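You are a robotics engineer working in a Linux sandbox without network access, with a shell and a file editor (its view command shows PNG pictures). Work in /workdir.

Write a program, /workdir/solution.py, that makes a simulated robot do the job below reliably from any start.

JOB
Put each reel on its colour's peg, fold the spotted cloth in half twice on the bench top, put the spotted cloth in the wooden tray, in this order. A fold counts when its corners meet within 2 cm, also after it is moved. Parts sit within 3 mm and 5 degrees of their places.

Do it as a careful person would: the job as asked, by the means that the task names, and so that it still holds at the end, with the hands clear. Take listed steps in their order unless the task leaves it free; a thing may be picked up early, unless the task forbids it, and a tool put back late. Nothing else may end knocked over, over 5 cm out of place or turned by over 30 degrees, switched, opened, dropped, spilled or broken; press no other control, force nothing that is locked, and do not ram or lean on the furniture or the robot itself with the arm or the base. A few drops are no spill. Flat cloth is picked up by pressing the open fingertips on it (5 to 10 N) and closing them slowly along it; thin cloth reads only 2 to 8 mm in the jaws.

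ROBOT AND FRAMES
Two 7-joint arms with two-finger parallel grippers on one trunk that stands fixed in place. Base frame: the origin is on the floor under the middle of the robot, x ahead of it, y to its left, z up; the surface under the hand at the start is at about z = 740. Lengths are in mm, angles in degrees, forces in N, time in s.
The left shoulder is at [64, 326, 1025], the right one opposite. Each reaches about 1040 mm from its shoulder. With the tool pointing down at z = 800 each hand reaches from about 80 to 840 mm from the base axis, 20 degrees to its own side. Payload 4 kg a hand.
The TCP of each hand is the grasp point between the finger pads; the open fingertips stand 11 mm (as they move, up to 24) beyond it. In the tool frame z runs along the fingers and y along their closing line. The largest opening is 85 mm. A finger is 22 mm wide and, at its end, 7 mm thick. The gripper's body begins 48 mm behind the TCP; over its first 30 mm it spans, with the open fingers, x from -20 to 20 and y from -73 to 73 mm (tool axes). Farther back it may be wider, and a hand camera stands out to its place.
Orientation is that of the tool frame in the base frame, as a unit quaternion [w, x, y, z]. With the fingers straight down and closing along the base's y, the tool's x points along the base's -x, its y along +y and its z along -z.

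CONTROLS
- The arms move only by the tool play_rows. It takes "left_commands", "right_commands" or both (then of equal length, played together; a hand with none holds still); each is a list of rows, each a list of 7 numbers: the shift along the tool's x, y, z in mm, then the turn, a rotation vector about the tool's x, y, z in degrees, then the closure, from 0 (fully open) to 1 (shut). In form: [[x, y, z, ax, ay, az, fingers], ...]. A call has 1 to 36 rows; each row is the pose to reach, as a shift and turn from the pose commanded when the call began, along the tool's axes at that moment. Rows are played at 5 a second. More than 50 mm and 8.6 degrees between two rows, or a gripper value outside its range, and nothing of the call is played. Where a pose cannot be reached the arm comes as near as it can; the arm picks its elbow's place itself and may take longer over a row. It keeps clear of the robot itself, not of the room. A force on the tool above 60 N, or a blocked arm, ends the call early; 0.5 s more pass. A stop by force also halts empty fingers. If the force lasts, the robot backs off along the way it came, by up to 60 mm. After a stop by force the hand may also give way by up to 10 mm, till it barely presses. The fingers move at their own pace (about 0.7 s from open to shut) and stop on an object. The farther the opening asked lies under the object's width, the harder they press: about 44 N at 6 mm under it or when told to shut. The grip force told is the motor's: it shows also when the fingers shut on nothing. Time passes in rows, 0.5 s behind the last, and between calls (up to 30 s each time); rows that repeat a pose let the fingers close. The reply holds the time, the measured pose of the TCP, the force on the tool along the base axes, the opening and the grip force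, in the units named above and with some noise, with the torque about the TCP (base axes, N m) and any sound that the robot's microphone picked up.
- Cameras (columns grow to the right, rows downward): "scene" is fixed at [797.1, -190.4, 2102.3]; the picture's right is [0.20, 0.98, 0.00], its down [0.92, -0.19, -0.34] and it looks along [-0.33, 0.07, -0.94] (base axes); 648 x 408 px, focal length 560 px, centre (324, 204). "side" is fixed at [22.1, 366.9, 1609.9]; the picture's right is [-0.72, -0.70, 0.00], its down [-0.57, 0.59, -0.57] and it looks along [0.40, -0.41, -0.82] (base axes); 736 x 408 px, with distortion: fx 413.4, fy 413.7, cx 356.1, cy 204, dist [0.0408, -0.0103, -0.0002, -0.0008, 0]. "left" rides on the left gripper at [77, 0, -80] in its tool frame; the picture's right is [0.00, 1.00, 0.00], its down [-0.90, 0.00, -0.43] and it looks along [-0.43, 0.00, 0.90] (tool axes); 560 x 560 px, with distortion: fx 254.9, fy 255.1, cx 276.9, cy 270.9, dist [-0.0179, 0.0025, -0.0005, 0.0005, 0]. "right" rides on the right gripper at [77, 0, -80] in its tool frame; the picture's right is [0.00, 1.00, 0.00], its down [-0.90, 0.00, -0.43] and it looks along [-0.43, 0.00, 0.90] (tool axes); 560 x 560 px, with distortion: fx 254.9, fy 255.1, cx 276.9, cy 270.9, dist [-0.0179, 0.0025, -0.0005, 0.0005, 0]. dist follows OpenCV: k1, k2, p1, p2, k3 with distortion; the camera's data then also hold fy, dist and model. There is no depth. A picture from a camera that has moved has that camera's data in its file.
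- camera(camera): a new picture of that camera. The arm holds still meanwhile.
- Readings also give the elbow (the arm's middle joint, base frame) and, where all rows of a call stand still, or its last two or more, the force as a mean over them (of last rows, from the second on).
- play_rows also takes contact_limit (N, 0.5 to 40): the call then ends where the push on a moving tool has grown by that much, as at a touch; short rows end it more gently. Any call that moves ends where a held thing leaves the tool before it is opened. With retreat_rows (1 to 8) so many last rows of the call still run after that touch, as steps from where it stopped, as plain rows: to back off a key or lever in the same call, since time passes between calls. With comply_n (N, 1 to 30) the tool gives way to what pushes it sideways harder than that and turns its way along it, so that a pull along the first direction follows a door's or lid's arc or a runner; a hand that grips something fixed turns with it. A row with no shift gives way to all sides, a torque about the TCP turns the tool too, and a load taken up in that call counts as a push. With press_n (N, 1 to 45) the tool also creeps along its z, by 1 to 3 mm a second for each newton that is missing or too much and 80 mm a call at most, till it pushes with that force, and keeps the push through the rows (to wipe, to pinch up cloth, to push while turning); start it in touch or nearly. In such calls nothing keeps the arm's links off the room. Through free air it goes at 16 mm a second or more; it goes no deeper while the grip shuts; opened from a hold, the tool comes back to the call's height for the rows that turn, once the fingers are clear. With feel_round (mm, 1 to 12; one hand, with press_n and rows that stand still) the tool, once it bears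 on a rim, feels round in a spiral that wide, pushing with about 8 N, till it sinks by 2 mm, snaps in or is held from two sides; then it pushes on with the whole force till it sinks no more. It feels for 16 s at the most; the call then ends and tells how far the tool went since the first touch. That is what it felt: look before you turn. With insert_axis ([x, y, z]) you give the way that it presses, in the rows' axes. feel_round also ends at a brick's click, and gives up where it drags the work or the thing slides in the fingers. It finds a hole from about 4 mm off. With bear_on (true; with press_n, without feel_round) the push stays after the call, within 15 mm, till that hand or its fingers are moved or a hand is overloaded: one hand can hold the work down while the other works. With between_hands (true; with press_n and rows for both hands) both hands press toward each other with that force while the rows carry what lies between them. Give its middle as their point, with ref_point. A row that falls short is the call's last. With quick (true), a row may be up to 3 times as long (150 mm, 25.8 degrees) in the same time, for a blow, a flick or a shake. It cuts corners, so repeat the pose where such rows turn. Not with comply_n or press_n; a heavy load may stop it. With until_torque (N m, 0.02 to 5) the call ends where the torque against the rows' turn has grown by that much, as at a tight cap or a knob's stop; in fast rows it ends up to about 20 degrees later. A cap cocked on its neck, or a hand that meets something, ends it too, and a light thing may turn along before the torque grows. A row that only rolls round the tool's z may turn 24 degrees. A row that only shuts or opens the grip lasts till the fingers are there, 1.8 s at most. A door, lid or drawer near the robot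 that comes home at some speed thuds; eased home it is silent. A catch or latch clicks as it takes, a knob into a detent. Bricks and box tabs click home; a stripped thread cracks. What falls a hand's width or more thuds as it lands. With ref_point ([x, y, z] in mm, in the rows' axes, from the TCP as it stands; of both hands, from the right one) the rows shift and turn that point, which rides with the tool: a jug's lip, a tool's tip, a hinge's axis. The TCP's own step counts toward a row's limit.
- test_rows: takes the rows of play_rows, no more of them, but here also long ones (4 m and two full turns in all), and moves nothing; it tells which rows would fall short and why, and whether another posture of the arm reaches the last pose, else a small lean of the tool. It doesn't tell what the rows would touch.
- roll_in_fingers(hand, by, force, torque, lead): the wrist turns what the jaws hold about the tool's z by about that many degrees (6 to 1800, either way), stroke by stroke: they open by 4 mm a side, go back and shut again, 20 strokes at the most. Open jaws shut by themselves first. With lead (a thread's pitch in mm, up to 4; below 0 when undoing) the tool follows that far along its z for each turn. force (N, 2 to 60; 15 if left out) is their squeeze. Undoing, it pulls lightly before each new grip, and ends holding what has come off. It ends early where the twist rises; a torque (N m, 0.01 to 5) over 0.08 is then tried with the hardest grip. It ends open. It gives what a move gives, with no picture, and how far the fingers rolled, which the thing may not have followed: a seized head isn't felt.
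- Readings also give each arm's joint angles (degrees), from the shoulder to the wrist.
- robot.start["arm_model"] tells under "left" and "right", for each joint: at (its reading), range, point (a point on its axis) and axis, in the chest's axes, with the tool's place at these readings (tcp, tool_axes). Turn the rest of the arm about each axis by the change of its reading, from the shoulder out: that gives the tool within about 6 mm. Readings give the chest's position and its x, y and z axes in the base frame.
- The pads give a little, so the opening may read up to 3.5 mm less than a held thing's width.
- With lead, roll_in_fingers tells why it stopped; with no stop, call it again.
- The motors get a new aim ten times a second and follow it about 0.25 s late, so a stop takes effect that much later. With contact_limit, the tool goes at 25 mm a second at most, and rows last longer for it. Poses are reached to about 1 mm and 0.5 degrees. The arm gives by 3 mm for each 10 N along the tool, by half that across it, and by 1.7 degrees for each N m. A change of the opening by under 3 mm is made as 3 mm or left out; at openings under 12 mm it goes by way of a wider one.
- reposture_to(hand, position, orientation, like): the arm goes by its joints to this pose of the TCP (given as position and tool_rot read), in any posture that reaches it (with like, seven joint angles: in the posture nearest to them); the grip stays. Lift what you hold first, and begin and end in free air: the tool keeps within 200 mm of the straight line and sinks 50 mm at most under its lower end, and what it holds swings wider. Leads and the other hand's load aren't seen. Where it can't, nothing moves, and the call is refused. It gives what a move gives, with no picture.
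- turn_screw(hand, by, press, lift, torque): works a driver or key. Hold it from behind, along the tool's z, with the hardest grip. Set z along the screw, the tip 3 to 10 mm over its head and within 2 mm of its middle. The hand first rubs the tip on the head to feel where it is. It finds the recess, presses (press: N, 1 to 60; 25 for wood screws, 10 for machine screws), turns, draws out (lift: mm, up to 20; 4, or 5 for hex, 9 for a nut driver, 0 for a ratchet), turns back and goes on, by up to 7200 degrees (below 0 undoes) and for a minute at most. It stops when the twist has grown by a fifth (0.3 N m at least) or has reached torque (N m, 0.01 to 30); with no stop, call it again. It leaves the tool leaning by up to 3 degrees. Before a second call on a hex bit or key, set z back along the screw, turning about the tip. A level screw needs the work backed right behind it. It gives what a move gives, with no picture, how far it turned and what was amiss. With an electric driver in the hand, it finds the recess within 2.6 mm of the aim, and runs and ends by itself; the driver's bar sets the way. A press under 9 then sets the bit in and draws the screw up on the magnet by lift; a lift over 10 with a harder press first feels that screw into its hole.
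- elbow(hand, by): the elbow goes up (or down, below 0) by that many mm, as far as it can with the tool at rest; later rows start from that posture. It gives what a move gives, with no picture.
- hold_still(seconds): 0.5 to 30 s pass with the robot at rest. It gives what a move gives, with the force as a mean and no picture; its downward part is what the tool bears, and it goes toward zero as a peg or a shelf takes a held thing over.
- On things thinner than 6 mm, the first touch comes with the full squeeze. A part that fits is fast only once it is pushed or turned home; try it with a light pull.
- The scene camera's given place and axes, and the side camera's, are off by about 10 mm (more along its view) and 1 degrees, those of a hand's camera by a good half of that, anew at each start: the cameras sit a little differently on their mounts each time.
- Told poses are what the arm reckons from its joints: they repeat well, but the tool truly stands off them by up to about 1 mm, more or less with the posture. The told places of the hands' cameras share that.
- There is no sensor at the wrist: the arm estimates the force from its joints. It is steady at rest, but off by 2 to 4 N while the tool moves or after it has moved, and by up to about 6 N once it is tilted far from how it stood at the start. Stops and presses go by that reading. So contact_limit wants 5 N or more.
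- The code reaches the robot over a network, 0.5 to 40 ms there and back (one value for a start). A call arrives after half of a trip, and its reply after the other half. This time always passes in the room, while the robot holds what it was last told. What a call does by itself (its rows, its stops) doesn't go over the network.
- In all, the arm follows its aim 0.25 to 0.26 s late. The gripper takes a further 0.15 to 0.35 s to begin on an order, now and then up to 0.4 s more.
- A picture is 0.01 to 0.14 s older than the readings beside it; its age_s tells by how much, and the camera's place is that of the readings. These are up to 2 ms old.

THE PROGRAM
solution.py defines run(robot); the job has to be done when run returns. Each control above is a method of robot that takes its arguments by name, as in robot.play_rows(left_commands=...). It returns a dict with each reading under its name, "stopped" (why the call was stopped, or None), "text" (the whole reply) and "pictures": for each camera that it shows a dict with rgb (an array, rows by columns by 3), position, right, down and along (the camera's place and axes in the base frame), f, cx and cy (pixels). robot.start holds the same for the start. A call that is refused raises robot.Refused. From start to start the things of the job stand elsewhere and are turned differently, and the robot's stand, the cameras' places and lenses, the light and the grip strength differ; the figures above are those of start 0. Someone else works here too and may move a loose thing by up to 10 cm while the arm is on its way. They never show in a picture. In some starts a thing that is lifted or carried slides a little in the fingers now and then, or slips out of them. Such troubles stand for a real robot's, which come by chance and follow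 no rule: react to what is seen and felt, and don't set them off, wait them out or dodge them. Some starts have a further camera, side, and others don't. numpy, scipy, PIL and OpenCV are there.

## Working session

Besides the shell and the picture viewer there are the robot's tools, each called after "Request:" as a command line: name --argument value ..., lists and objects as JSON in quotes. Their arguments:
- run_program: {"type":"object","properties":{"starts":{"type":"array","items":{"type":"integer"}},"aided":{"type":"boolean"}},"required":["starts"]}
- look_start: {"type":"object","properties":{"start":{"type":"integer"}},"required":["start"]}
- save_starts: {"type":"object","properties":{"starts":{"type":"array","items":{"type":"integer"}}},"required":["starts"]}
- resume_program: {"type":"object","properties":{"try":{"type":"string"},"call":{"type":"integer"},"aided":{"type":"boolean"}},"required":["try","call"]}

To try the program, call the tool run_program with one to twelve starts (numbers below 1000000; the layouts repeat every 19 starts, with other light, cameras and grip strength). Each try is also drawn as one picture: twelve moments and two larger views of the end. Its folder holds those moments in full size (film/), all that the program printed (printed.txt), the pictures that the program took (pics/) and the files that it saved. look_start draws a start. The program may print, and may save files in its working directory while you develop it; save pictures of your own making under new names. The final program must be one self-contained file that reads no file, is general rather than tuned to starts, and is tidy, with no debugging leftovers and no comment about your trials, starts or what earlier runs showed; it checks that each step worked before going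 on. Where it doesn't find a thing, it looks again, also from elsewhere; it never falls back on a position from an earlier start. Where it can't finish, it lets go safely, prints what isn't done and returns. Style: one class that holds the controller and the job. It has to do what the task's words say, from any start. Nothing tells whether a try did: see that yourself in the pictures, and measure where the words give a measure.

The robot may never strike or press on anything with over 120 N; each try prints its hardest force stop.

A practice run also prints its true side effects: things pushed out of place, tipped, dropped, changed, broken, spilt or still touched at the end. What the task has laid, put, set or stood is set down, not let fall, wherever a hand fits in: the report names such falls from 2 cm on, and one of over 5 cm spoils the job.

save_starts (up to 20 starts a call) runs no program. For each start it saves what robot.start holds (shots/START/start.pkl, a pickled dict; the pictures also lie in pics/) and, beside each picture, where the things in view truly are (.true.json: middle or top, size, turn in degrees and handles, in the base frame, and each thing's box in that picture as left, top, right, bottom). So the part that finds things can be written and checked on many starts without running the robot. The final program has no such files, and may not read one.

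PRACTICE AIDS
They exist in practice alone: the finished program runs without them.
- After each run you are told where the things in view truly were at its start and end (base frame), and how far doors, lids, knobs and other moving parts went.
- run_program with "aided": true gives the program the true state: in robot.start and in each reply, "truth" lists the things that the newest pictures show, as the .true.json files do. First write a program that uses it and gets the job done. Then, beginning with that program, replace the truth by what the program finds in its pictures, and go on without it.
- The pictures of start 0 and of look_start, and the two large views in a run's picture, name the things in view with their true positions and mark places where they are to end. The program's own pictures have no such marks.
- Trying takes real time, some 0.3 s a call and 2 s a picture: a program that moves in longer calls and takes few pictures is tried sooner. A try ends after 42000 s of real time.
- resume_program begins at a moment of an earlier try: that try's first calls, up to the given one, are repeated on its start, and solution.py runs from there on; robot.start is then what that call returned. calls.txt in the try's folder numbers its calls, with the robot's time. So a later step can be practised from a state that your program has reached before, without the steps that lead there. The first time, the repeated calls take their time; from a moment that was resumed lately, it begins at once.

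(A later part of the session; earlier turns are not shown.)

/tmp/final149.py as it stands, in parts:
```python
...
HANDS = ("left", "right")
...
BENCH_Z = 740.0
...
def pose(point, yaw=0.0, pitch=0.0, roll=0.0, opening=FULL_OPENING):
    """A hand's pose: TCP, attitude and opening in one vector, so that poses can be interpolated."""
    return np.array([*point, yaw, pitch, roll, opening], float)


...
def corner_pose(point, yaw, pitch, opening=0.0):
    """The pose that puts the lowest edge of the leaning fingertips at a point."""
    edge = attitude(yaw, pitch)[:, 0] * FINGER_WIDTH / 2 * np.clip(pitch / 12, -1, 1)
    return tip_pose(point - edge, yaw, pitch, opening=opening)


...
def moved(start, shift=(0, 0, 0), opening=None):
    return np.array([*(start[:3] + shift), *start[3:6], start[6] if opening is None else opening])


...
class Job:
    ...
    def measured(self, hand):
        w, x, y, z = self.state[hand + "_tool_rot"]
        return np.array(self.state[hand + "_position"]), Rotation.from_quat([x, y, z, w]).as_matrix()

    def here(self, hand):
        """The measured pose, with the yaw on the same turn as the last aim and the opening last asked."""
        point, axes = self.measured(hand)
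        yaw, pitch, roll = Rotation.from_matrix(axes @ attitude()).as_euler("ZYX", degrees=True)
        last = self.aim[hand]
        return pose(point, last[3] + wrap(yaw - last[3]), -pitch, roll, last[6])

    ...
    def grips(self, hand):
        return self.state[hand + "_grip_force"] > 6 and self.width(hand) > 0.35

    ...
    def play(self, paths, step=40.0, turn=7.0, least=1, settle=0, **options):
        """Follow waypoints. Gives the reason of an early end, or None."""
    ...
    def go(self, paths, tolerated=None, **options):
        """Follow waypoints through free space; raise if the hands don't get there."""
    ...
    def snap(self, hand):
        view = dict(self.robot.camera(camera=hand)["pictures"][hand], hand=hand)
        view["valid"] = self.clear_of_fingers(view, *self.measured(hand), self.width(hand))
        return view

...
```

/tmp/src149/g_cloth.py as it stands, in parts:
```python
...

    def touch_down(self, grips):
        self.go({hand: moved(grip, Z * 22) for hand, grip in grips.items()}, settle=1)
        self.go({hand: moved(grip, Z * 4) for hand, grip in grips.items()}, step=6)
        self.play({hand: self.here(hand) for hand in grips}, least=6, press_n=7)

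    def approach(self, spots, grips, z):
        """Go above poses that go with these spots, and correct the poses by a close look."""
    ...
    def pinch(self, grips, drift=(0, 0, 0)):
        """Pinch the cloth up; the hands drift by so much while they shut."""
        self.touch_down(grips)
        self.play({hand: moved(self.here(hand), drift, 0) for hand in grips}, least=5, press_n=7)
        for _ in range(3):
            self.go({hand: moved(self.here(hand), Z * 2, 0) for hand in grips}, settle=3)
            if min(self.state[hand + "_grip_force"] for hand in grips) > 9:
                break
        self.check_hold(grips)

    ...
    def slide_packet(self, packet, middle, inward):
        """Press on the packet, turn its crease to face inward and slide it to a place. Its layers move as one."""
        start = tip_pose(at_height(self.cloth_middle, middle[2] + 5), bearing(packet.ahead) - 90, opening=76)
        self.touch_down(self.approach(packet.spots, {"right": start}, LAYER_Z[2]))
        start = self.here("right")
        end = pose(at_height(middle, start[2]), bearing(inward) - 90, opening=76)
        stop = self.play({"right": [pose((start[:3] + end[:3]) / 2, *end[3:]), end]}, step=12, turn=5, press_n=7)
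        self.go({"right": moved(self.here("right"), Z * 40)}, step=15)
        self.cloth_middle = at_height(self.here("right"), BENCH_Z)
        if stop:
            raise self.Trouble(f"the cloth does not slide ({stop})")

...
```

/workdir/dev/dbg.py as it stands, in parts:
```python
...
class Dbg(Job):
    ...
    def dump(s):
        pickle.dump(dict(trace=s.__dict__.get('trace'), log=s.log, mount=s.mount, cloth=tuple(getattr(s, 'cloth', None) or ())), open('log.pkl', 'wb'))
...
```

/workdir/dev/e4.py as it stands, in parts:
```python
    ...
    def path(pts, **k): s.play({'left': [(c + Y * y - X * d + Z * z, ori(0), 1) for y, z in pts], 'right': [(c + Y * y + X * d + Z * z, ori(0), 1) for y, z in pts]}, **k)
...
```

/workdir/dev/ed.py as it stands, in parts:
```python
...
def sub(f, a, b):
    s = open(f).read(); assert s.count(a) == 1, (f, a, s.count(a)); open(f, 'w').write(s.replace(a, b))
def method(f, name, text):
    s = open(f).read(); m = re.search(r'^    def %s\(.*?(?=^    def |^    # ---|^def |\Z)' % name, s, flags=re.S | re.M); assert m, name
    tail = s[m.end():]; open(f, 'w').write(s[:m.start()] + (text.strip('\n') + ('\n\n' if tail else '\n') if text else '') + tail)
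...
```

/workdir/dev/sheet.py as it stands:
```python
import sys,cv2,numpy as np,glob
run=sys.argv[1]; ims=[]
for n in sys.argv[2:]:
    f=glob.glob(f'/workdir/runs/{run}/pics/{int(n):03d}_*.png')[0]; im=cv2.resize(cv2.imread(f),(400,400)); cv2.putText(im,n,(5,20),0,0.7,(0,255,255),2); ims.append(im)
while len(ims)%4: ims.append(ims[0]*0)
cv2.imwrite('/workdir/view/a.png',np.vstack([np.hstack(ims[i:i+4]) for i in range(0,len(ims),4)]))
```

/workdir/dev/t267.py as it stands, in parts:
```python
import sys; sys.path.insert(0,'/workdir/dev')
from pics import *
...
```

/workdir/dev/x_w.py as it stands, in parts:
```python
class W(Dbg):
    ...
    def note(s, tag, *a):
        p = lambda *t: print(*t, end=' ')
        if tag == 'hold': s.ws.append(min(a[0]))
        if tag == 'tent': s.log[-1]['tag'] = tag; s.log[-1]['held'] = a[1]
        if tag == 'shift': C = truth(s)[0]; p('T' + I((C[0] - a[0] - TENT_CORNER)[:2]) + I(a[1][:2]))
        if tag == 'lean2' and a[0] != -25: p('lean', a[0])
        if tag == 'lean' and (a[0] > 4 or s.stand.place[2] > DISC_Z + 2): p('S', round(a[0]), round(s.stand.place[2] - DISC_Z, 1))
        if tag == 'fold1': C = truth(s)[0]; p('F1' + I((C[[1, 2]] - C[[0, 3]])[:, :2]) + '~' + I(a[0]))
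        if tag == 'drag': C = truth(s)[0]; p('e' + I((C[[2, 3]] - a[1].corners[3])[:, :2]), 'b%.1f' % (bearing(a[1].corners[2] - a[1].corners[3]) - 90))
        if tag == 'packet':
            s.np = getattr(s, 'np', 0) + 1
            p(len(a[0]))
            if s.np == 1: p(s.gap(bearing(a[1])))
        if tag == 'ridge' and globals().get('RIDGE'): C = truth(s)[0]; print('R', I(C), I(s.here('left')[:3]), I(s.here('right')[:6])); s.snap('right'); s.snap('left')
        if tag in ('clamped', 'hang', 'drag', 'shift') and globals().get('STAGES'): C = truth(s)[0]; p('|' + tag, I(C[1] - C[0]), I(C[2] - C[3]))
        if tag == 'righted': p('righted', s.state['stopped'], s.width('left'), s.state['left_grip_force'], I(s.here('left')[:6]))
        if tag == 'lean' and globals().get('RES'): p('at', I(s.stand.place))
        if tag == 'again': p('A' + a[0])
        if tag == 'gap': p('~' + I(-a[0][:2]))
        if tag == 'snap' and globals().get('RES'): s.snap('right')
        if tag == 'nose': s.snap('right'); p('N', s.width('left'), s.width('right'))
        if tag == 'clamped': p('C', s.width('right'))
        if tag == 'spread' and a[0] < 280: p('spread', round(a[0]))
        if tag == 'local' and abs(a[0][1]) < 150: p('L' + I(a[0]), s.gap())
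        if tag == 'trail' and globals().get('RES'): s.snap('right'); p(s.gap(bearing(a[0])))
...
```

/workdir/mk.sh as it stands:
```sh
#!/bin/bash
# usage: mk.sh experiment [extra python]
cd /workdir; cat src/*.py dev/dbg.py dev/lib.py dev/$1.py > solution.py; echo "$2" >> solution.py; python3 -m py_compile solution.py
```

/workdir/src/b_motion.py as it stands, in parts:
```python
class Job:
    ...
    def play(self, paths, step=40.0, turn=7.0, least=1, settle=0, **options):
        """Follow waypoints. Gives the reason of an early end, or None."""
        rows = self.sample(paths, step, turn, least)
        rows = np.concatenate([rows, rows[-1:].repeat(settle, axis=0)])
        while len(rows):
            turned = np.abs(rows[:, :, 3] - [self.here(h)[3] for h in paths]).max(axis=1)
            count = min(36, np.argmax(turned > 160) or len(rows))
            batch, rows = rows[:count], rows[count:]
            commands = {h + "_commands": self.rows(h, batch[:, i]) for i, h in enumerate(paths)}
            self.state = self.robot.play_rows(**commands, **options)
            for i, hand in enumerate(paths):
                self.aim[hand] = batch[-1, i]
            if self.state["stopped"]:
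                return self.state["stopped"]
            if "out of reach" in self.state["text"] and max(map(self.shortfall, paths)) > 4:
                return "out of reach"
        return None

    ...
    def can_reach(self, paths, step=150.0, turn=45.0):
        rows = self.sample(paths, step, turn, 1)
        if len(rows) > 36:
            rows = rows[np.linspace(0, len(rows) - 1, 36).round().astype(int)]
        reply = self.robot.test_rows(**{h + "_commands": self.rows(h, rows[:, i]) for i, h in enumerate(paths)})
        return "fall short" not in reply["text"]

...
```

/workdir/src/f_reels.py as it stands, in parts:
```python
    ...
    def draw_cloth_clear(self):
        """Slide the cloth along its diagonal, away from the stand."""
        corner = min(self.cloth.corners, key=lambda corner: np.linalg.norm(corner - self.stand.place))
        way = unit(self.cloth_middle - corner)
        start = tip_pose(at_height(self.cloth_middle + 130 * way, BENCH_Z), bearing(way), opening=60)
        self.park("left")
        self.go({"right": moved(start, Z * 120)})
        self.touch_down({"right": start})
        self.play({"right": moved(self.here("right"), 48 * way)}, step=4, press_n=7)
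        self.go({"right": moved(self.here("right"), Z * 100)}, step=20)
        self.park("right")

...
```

View /workdir/runs/149_start292/film.png

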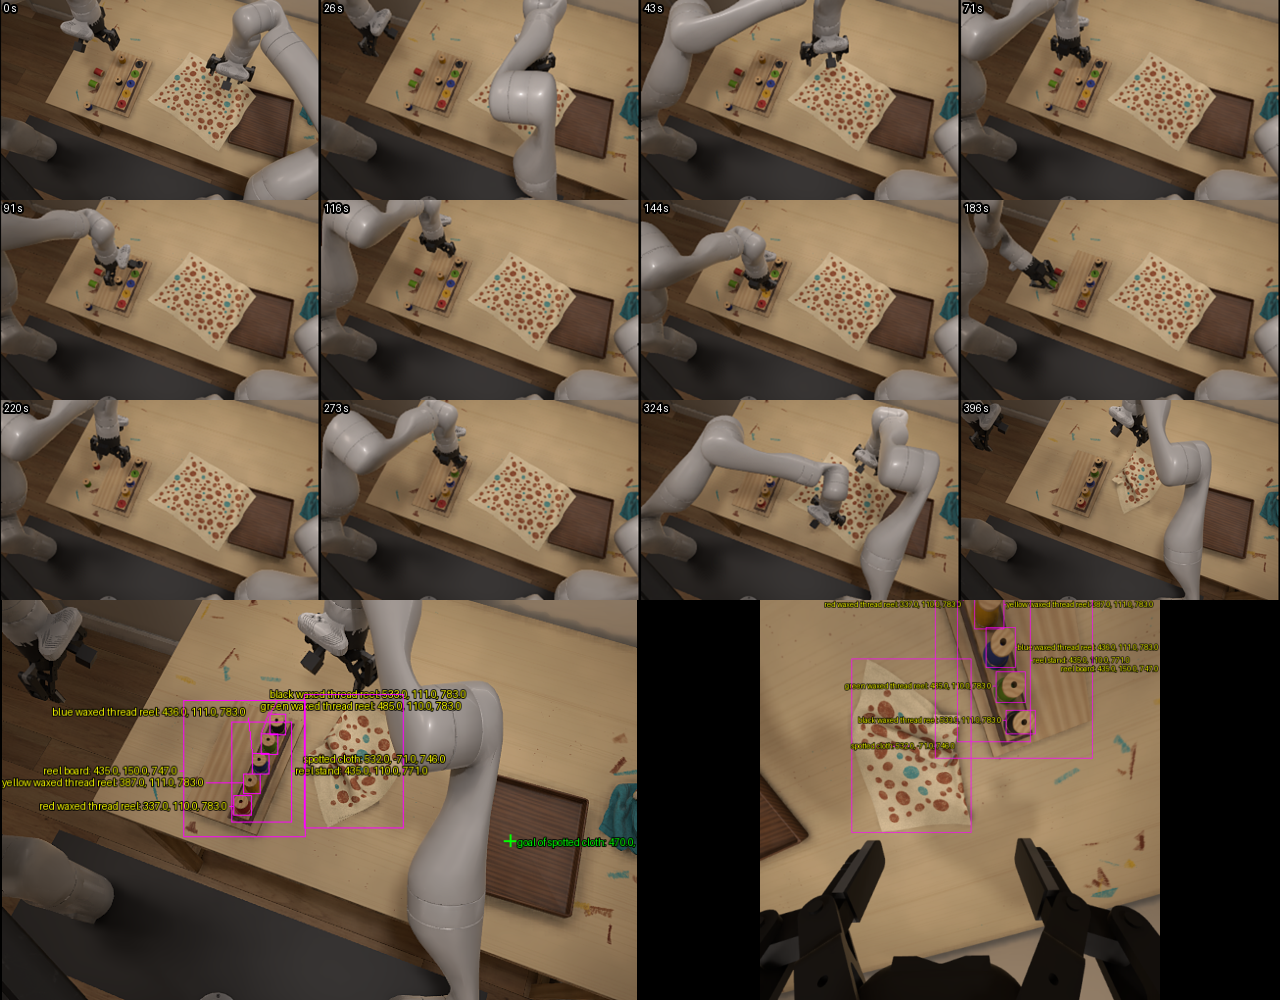

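```bash
cd /workdir && sed -n 225,306p runs/149_start292/calls.txt | tr '\n' ';' | sed 's/play_rows/p/g;s/test_rows/t/g'; echo; ls runs/149_start292/pics | grep png | tail -16 | tr '\n' ' '; ls runs/149_start292 runs/149_start292/film; echo; sed -n 212,250p runs/136_start254/calls.txt | tr '\n' ';' | sed 's/play_rows/p/g;s/test_rows/t/g'
```

```text
225 298.0 s camera;226 298.0 s t;227 301.5 s p;228 301.5 s camera;229 301.5 s t;230 305.0 s p;231 305.1 s camera;232 308.3 s p;233 309.1 s elbow;234 310.9 s reposture_to;235 311.6 s p;236 311.6 s t;237 313.1 s p;238 313.1 s t;239 316.0 s p;240 316.1 s camera;241 316.1 s t;242 319.6 s p;243 319.6 s camera;244 324.3 s p;245 324.3 s camera;246 324.3 s camera;247 325.8 s p;248 327.1 s p;249 328.8 s p;250 331.1 s p;251 332.4 s p;252 335.5 s p;253 338.6 s p;254 343.5 s p;255 344.4 s p;256 345.7 s p;257 346.6 s p;258 348.2 s p;259 349.3 s p;260 351.0 s p;261 353.5 s p;262 354.6 s p;263 355.5 s p;264 355.5 s t;265 359.4 s p;266 359.4 s camera;267 360.2 s p;268 361.5 s p;269 363.8 s p;270 367.3 s p;271 368.1 s elbow;272 370.1 s reposture_to;273 370.8 s p;274 370.8 s t;275 371.9 s p;276 371.9 s t;277 373.2 s p;278 373.2 s camera;279 373.2 s t;280 376.8 s p;281 376.8 s camera;282 377.6 s p;283 378.4 s elbow;284 379.1 s reposture_to;285 379.8 s p;286 379.8 s t;287 381.3 s p;288 381.3 s t;289 383.1 s p;290 383.1 s camera;291 383.1 s t;292 386.6 s p;293 386.6 s camera;294 388.0 s p;295 388.8 s elbow;296 389.5 s reposture_to;297 390.2 s p;298 390.2 s t;299 391.7 s p;300 391.7 s t;301 392.8 s p;302 392.8 s camera;303 392.9 s t;304 396.4 s p;305 396.4 s camera;
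227_left.png 245_left.png 258_left.png 261_left.png 265_left.png 274_right.png 277_right.png 280_left.png 281_right.png 302_right.png 315_right.png 318_right.png 328_right.png 331_right.png 340_right.png 343_right.png runs/149_start292:
calls.txt
film
film.png
pics
printed.txt
solution.py

runs/149_start292/film:
00_0s.png
01_26s.png
02_43s.png
03_71s.png
04_91s.png
05_116s.png
06_144s.png
07_183s.png
08_220s.png
09_273s.png
10_324s.png
11_396s.png

212 289.8 s p;213 289.9 s camera;214 290.0 s camera;215 291.4 s p;216 292.8 s p;217 294.5 s p;218 298.1 s p;219 299.4 s p;220 302.4 s p;221 305.5 s p;222 310.5 s p;223 311.9 s p;224 313.3 s p;225 314.2 s p;226 315.8 s p;227 317.0 s p;228 318.7 s p;229 321.3 s p;230 322.4 s p;231 323.2 s p;232 323.2 s t;233 327.1 s p;234 327.2 s camera;235 329.8 s p;236 331.6 s p;237 331.7 s camera;238 334.7 s p;239 336.5 s p;240 338.2 s p;241 340.8 s p;242 340.8 s t;243 346.3 s p;244 348.8 s p;245 352.4 s p;246 352.4 s camera;247 354.8 s p;248 357.4 s p;249 359.0 s p;250 360.4 s p;
```

```bash
cd /workdir && ls runs/136_start254/pics | grep png | tail -22 | tr '\n' ' '; python3 dev/sheet.py 149_start292 274 277 280 281 302 315 318 328
```

```text
248_right.png 270_right.png 273_right.png 283_right.png 296_right.png 300_right.png 306_right.png 309_right.png 312_right.png 315_right.png 318_right.png 330_right.png 333_right.png 337_right.png 340_right.png 345_left.png 355_right.png 358_right.png 382_right.png 385_right.png 388_right.png 391_right.png 
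```

View /workdir/view/a.png

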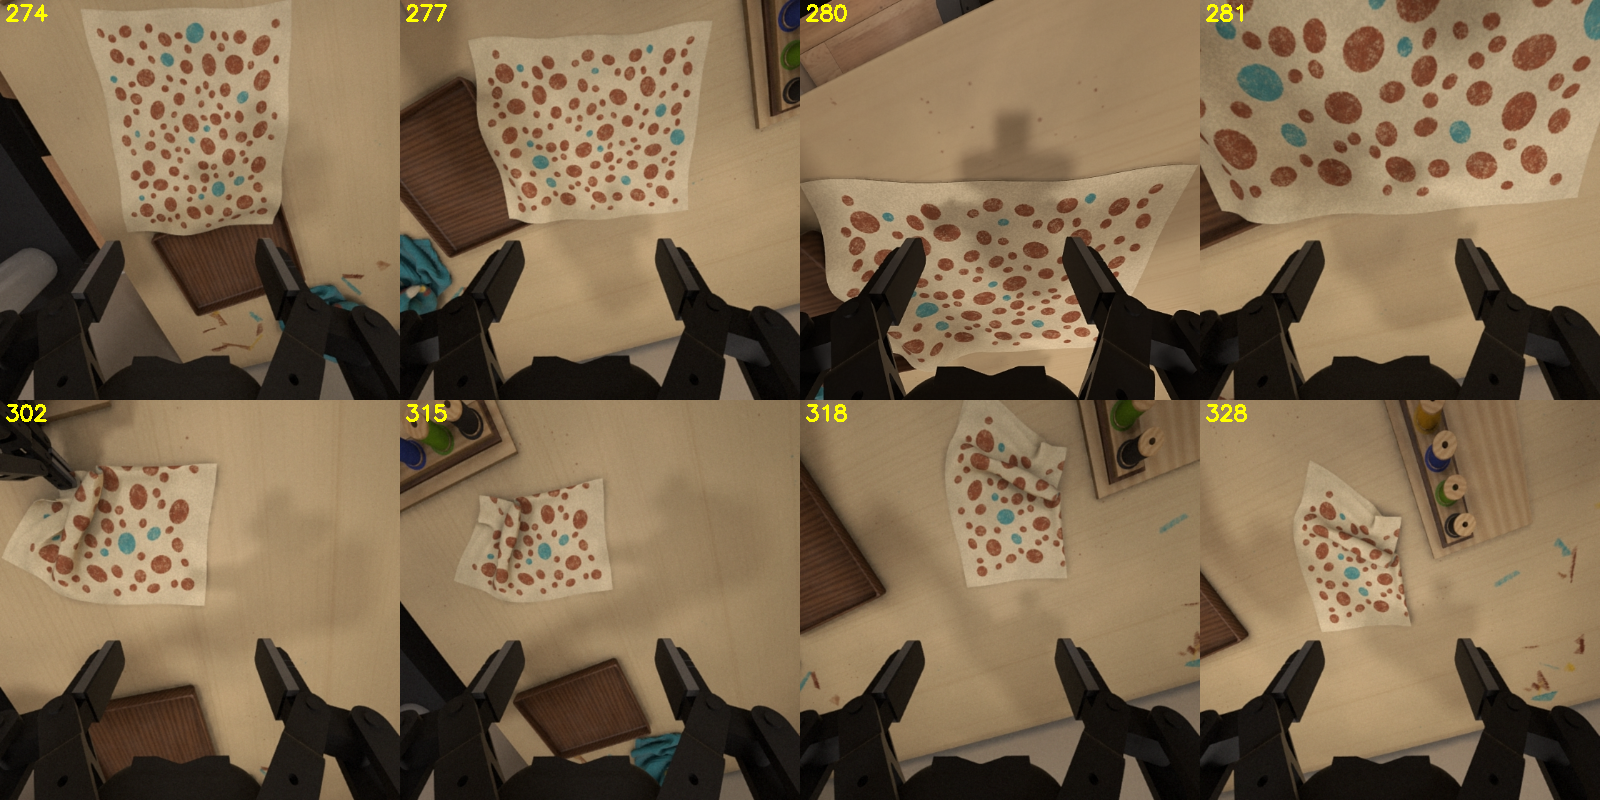

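```bash
cd /workdir && cat > dev/x_h.py <<'E'
def run(robot):
    s = Dbg(robot)
    s.aim['left'] = pose([0,0,0], 0, opening=0); s.aim['right'] = pose([0,0,0], 0, opening=70)
    for h in HANDS: s.aim[h] = s.here(h)
    def p(t): print(t, s.here('right')[:6], s.state['right_force'], s.state['stopped'], s.state['clock'])
    p('start'); g = corner_pose(np.array([0, 0, BENCH_Z + 3]), 0, 12, 70); print('nominal', g[2])
    s.play({'right': s.here('right')}, least=4); p('rest')
    s.play({'right': s.here('right')}, least=6, press_n=7); p('press')
    s.play({'right': s.here('right')}, least=6, press_n=7); p('press')
    s.play({'right': moved(s.here('right'), -Z)}, settle=3); p('-1')
    s.play({'right': moved(s.here('right'), -Z)}, settle=3); p('-1')
    s.play({'right': moved(s.here('right'), 10 * Z)}, settle=3); p('up')
    s.snap('right'); s.dump()
E
./mk.sh x_h ""
```

```text
(no output)
```

Request:
resume_program --try "149_start292" --call 260 --aided true

```text
start 292: the program ran to its end; ended at 360 s after 7 calls; force stops 0; side effects: cover cloth is still touched; picture: runs/150_start292/film.png
truly, at the start (base frame, mm): red waxed thread reel middle [440.0, 265.0, 754.0], turned -6.0 degrees; yellow waxed thread reel middle [528.0, 189.0, 769.0], turned -165.0 degrees; blue waxed thread reel middle [279.0, 239.0, 760.0], turned 156.0 degrees; green waxed thread reel middle [380.0, 263.0, 754.0], turned 176.0 degrees; black waxed thread reel middle [426.0, 162.0, 769.0], turned 82.0 degrees; spotted cloth middle [489.0, -204.0, 744.0], its own corners [[398.0, 21.0, 741.0], [292.0, -326.0, 742.0], [571.0, -411.0, 746.0], [681.0, -77.0, 742.0]], 100% lying open; bench top top [635.0, -205.0, 740.0], turned -90.0 degrees; sewing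 tray top [470.0, -455.0, 745.0], turned -87.0 degrees; reel stand middle [435.0, 110.0, 771.0], turned -90.0 degrees; reel board middle [435.0, 150.0, 747.0], turned -90.0 degrees; wooden tray middle [470.0, -455.0, 752.0], turned -87.0 degrees
truly, at the end (base frame, mm): red waxed thread reel middle [337.0, 110.0, 783.0], turned 45.0 degrees; yellow waxed thread reel middle [387.0, 111.0, 783.0], turned -84.0 degrees; blue waxed thread reel middle [436.0, 111.0, 783.0], turned 156.0 degrees; green waxed thread reel middle [485.0, 110.0, 783.0], turned 105.0 degrees; black waxed thread reel middle [533.0, 111.0, 783.0], turned 163.0 degrees; spotted cloth middle [486.0, -76.0, 742.0], its own corners [[330.0, -166.0, 741.0], [335.0, -162.0, 743.0], [636.0, -164.0, 743.0], [630.0, -157.0, 741.0]], 53% lying open; bench top top [635.0, -205.0, 740.0], turned -90.0 degrees; sewing tray top [470.0, -455.0, 745.0], turned -87.0 degrees; reel stand middle [435.0, 110.0, 771.0], turned -90.0 degrees; reel board middle [435.0, 150.0, 747.0], turned -90.0 degrees; wooden tray middle [470.0, -455.0, 752.0], turned -87.0 degrees
start [579.  -85.3 762.6  -0.1  12.3  -0.5] [1.1, 1.5, 4.5] None 351.0
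nominal 761.3286492510298
rest [579.1 -85.2 762.8  -0.1  12.3  -0.5] [1.1, 1.5, 4.4] None 352.4
press [579.8 -85.1 759.8  -0.1  12.3  -0.3] [0.9, 0.4, 6.3] None 354.1
press [579.7 -85.1 759.7   0.   12.3  -0.3] [1.1, 0.1, 7.3] None 355.8
-1 [579.9 -84.9 759.4   0.   12.3  -0.2] [0.5, -0.1, 8.8] None 357.1
-1 [580.2 -84.7 759.5   0.   12.3  -0.1] [-0.5, 0.1, 10.1] None 358.4
up [579.6 -85.6 766.1   0.   12.2  -0.2] [0.3, -1.8, 4.5] None 359.7
```

Request:
resume_program --try "136_start254" --call 228 --aided true

```text
start 254: the program ran to its end; ended at 328 s after 7 calls; force stops 0; side effects: cover cloth is still touched; picture: runs/151_start254/film.png
truly, at the start (base frame, mm): red waxed thread reel middle [440.0, 265.0, 754.0], turned -6.0 degrees; yellow waxed thread reel middle [528.0, 189.0, 769.0], turned -165.0 degrees; blue waxed thread reel middle [279.0, 239.0, 760.0], turned 156.0 degrees; green waxed thread reel middle [380.0, 263.0, 754.0], turned 176.0 degrees; black waxed thread reel middle [426.0, 162.0, 769.0], turned 82.0 degrees; spotted cloth middle [489.0, -204.0, 744.0], its own corners [[398.0, 21.0, 741.0], [292.0, -326.0, 742.0], [571.0, -411.0, 746.0], [681.0, -77.0, 742.0]], 100% lying open; bench top top [635.0, -205.0, 740.0], turned -90.0 degrees; sewing tray top [470.0, -455.0, 745.0], turned -87.0 degrees; reel board middle [435.0, 150.0, 747.0], turned -90.0 degrees; reel stand middle [435.0, 110.0, 771.0], turned -90.0 degrees
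truly, at the end (base frame, mm): red waxed thread reel middle [336.0, 110.0, 783.0], turned -54.0 degrees; yellow waxed thread reel middle [385.0, 111.0, 783.0], turned -165.0 degrees; blue waxed thread reel middle [434.0, 111.0, 783.0], turned 157.0 degrees; green waxed thread reel middle [483.0, 111.0, 783.0], turned 106.0 degrees; black waxed thread reel middle [532.0, 112.0, 783.0], turned 164.0 degrees; spotted cloth middle [483.0, -76.0, 742.0], its own corners [[325.0, -163.0, 741.0], [331.0, -160.0, 743.0], [631.0, -166.0, 743.0], [625.0, -160.0, 741.0]], 53% lying open; bench top top [635.0, -205.0, 740.0], turned -90.0 degrees; sewing tray top [470.0, -455.0, 745.0], turned -87.0 degrees; reel stand middle [434.0, 111.0, 771.0], turned -90.0 degrees; reel board middle [434.0, 151.0, 747.0], turned -90.0 degrees; wooden tray middle [470.0, -455.0, 752.0], turned -87.0 degrees
start [580.5 -85.3 759.9  -0.1  11.8   0.1] [-3.5, -1.4, 6.1] None 318.7
nominal 761.3286492510298
rest [580.5 -85.3 759.9  -0.1  11.8   0.1] [-3.6, -1.6, 6.1] None 320.1
press [580.5 -85.3 759.9  -0.1  11.8   0.1] [-3.2, -1.7, 6.3] None 321.8
press [580.5 -85.3 759.9  -0.1  11.8   0.1] [-3.5, -1.7, 6.0] None 323.6
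-1 [581.1 -85.  759.7  -0.1  12.    0. ] [-3.4, -1.7, 8.6] None 324.9
-1 [581.2 -84.9 759.6   0.   12.    0. ] [-3.7, -1.9, 10.2] None 326.2
up [580.2 -85.4 761.7  -0.1  11.9   0. ] [-0.8, 0.5, -0.9] None 327.6
```

```bash
cd /workdir && python3 - <<'E'
import sys; sys.path.insert(0,'/workdir/dev')
from ed import *
method(G,'touch_down','''
    def push(self, hand):
        """The force read against the fingertips."""
        return -(self.measured(hand)[1][:, 2] @ self.state[hand + "_force"])

    def touch_down(self, grips):
        """Lower the hands till they press on the cloth. Gives the press to keep, allowing for a high zero reading."""
        self.go({hand: moved(grip, Z * 22) for hand, grip in grips.items()}, settle=1)
        self.note("p0", grips)
        self.go({hand: moved(grip, Z * 4) for hand, grip in grips.items()}, step=6)
        self.note("p1", grips)
        press = float(np.clip(5 + max(map(self.push, grips)), 7, 11))
        for _ in range(3):
            self.play({hand: self.here(hand) for hand in grips}, least=6, press_n=press)
            self.note("p2", grips)
            if min(map(self.push, grips)) > press - 1.7:
                break
        return press
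''')
sub(G,'''        self.touch_down(grips)
        self.play({hand: moved(self.here(hand), drift, 0) for hand in grips}, least=5, press_n=7)''','''        press = self.touch_down(grips)
        self.play({hand: moved(self.here(hand), drift, 0) for hand in grips}, least=5, press_n=press)''')
sub(G,'''        self.touch_down(self.approach(packet.spots''','''        press = self.touch_down(self.approach(packet.spots''')
sub(G,"step=12, turn=5, press_n=7)","step=12, turn=5, press_n=press)")
sub(F,'''        self.touch_down({"right": start})
        self.play({"right": moved(self.here("right"), 48 * way)}, step=4, press_n=7)''','''        press = self.touch_down({"right": start})
        self.play({"right": moved(self.here("right"), 48 * way)}, step=4, press_n=press)''')
s=open('/workdir/dev/x_w.py').read()
if "'p0'" not in s:
    s=s.replace("        if tag == 'hold':","""        if tag in ('p0', 'p1', 'p2'): print({'p0': ' <', 'p1': '|', 'p2': '>'}[tag] + ','.join('%.0f' % s.push(h) + ('@%.1f' % (s.here(h)[2] - g[2]) if tag == 'p2' else '') for h, g in a[0].items()), end='')
        if tag == 'hold':""",1)
    open('/workdir/dev/x_w.py','w').write(s)
E
grep -n "press_n" src/*.py; grep -n "def slide_strip" -A14 src/g_cloth.py; ./mk.sh x_w "REELS=0; HALT=0"
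```

```text
src/f_reels.py:300:            self.play({"left": self.here("left")}, least=4, press_n=8, feel_round=6)
src/f_reels.py:311:        self.play({"right": moved(self.here("right"), 48 * way)}, step=4, press_n=press)
src/g_cloth.py:47:            self.play({hand: self.here(hand) for hand in grips}, least=6, press_n=press)
src/g_cloth.py:70:        self.play({hand: moved(self.here(hand), drift, 0) for hand in grips}, least=5, press_n=press)
src/g_cloth.py:272:        stop = self.play({"right": [pose((start[:3] + end[:3]) / 2, *end[3:]), end]}, step=12, turn=5, press_n=press)
148:    def slide_strip(self, held):
149-        """Press on the strip and slide it ahead till the right arm has room at its near hem. Gives the held end."""
150-        needs = [self.room_ahead("right", clamp_pose(held + point - 8 * Y)) for point in CLAMP_WAY]
151-        shift = max(490 - held[0], *needs) * X
152-        self.touch_down({"right": corner_pose(held + STRIP_PRESS, 0, 12, 70)})
153-        self.go({"left": self.leaning("left", held + shift + 11 * Z, 0), "right": moved(self.here("right"), shift)},
154-                step=16)
155-        self.go({"right": moved(self.here("right"), Z * 60)}, step=20)
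156-        self.check_hold(["left"])
157-        return held + shift
158-
159-    # ------------------------------------------------------------------ the second fold
160-
161-    def tent_corner(self, held):
162-        """Where the corners lie that end the raised hem."""
```

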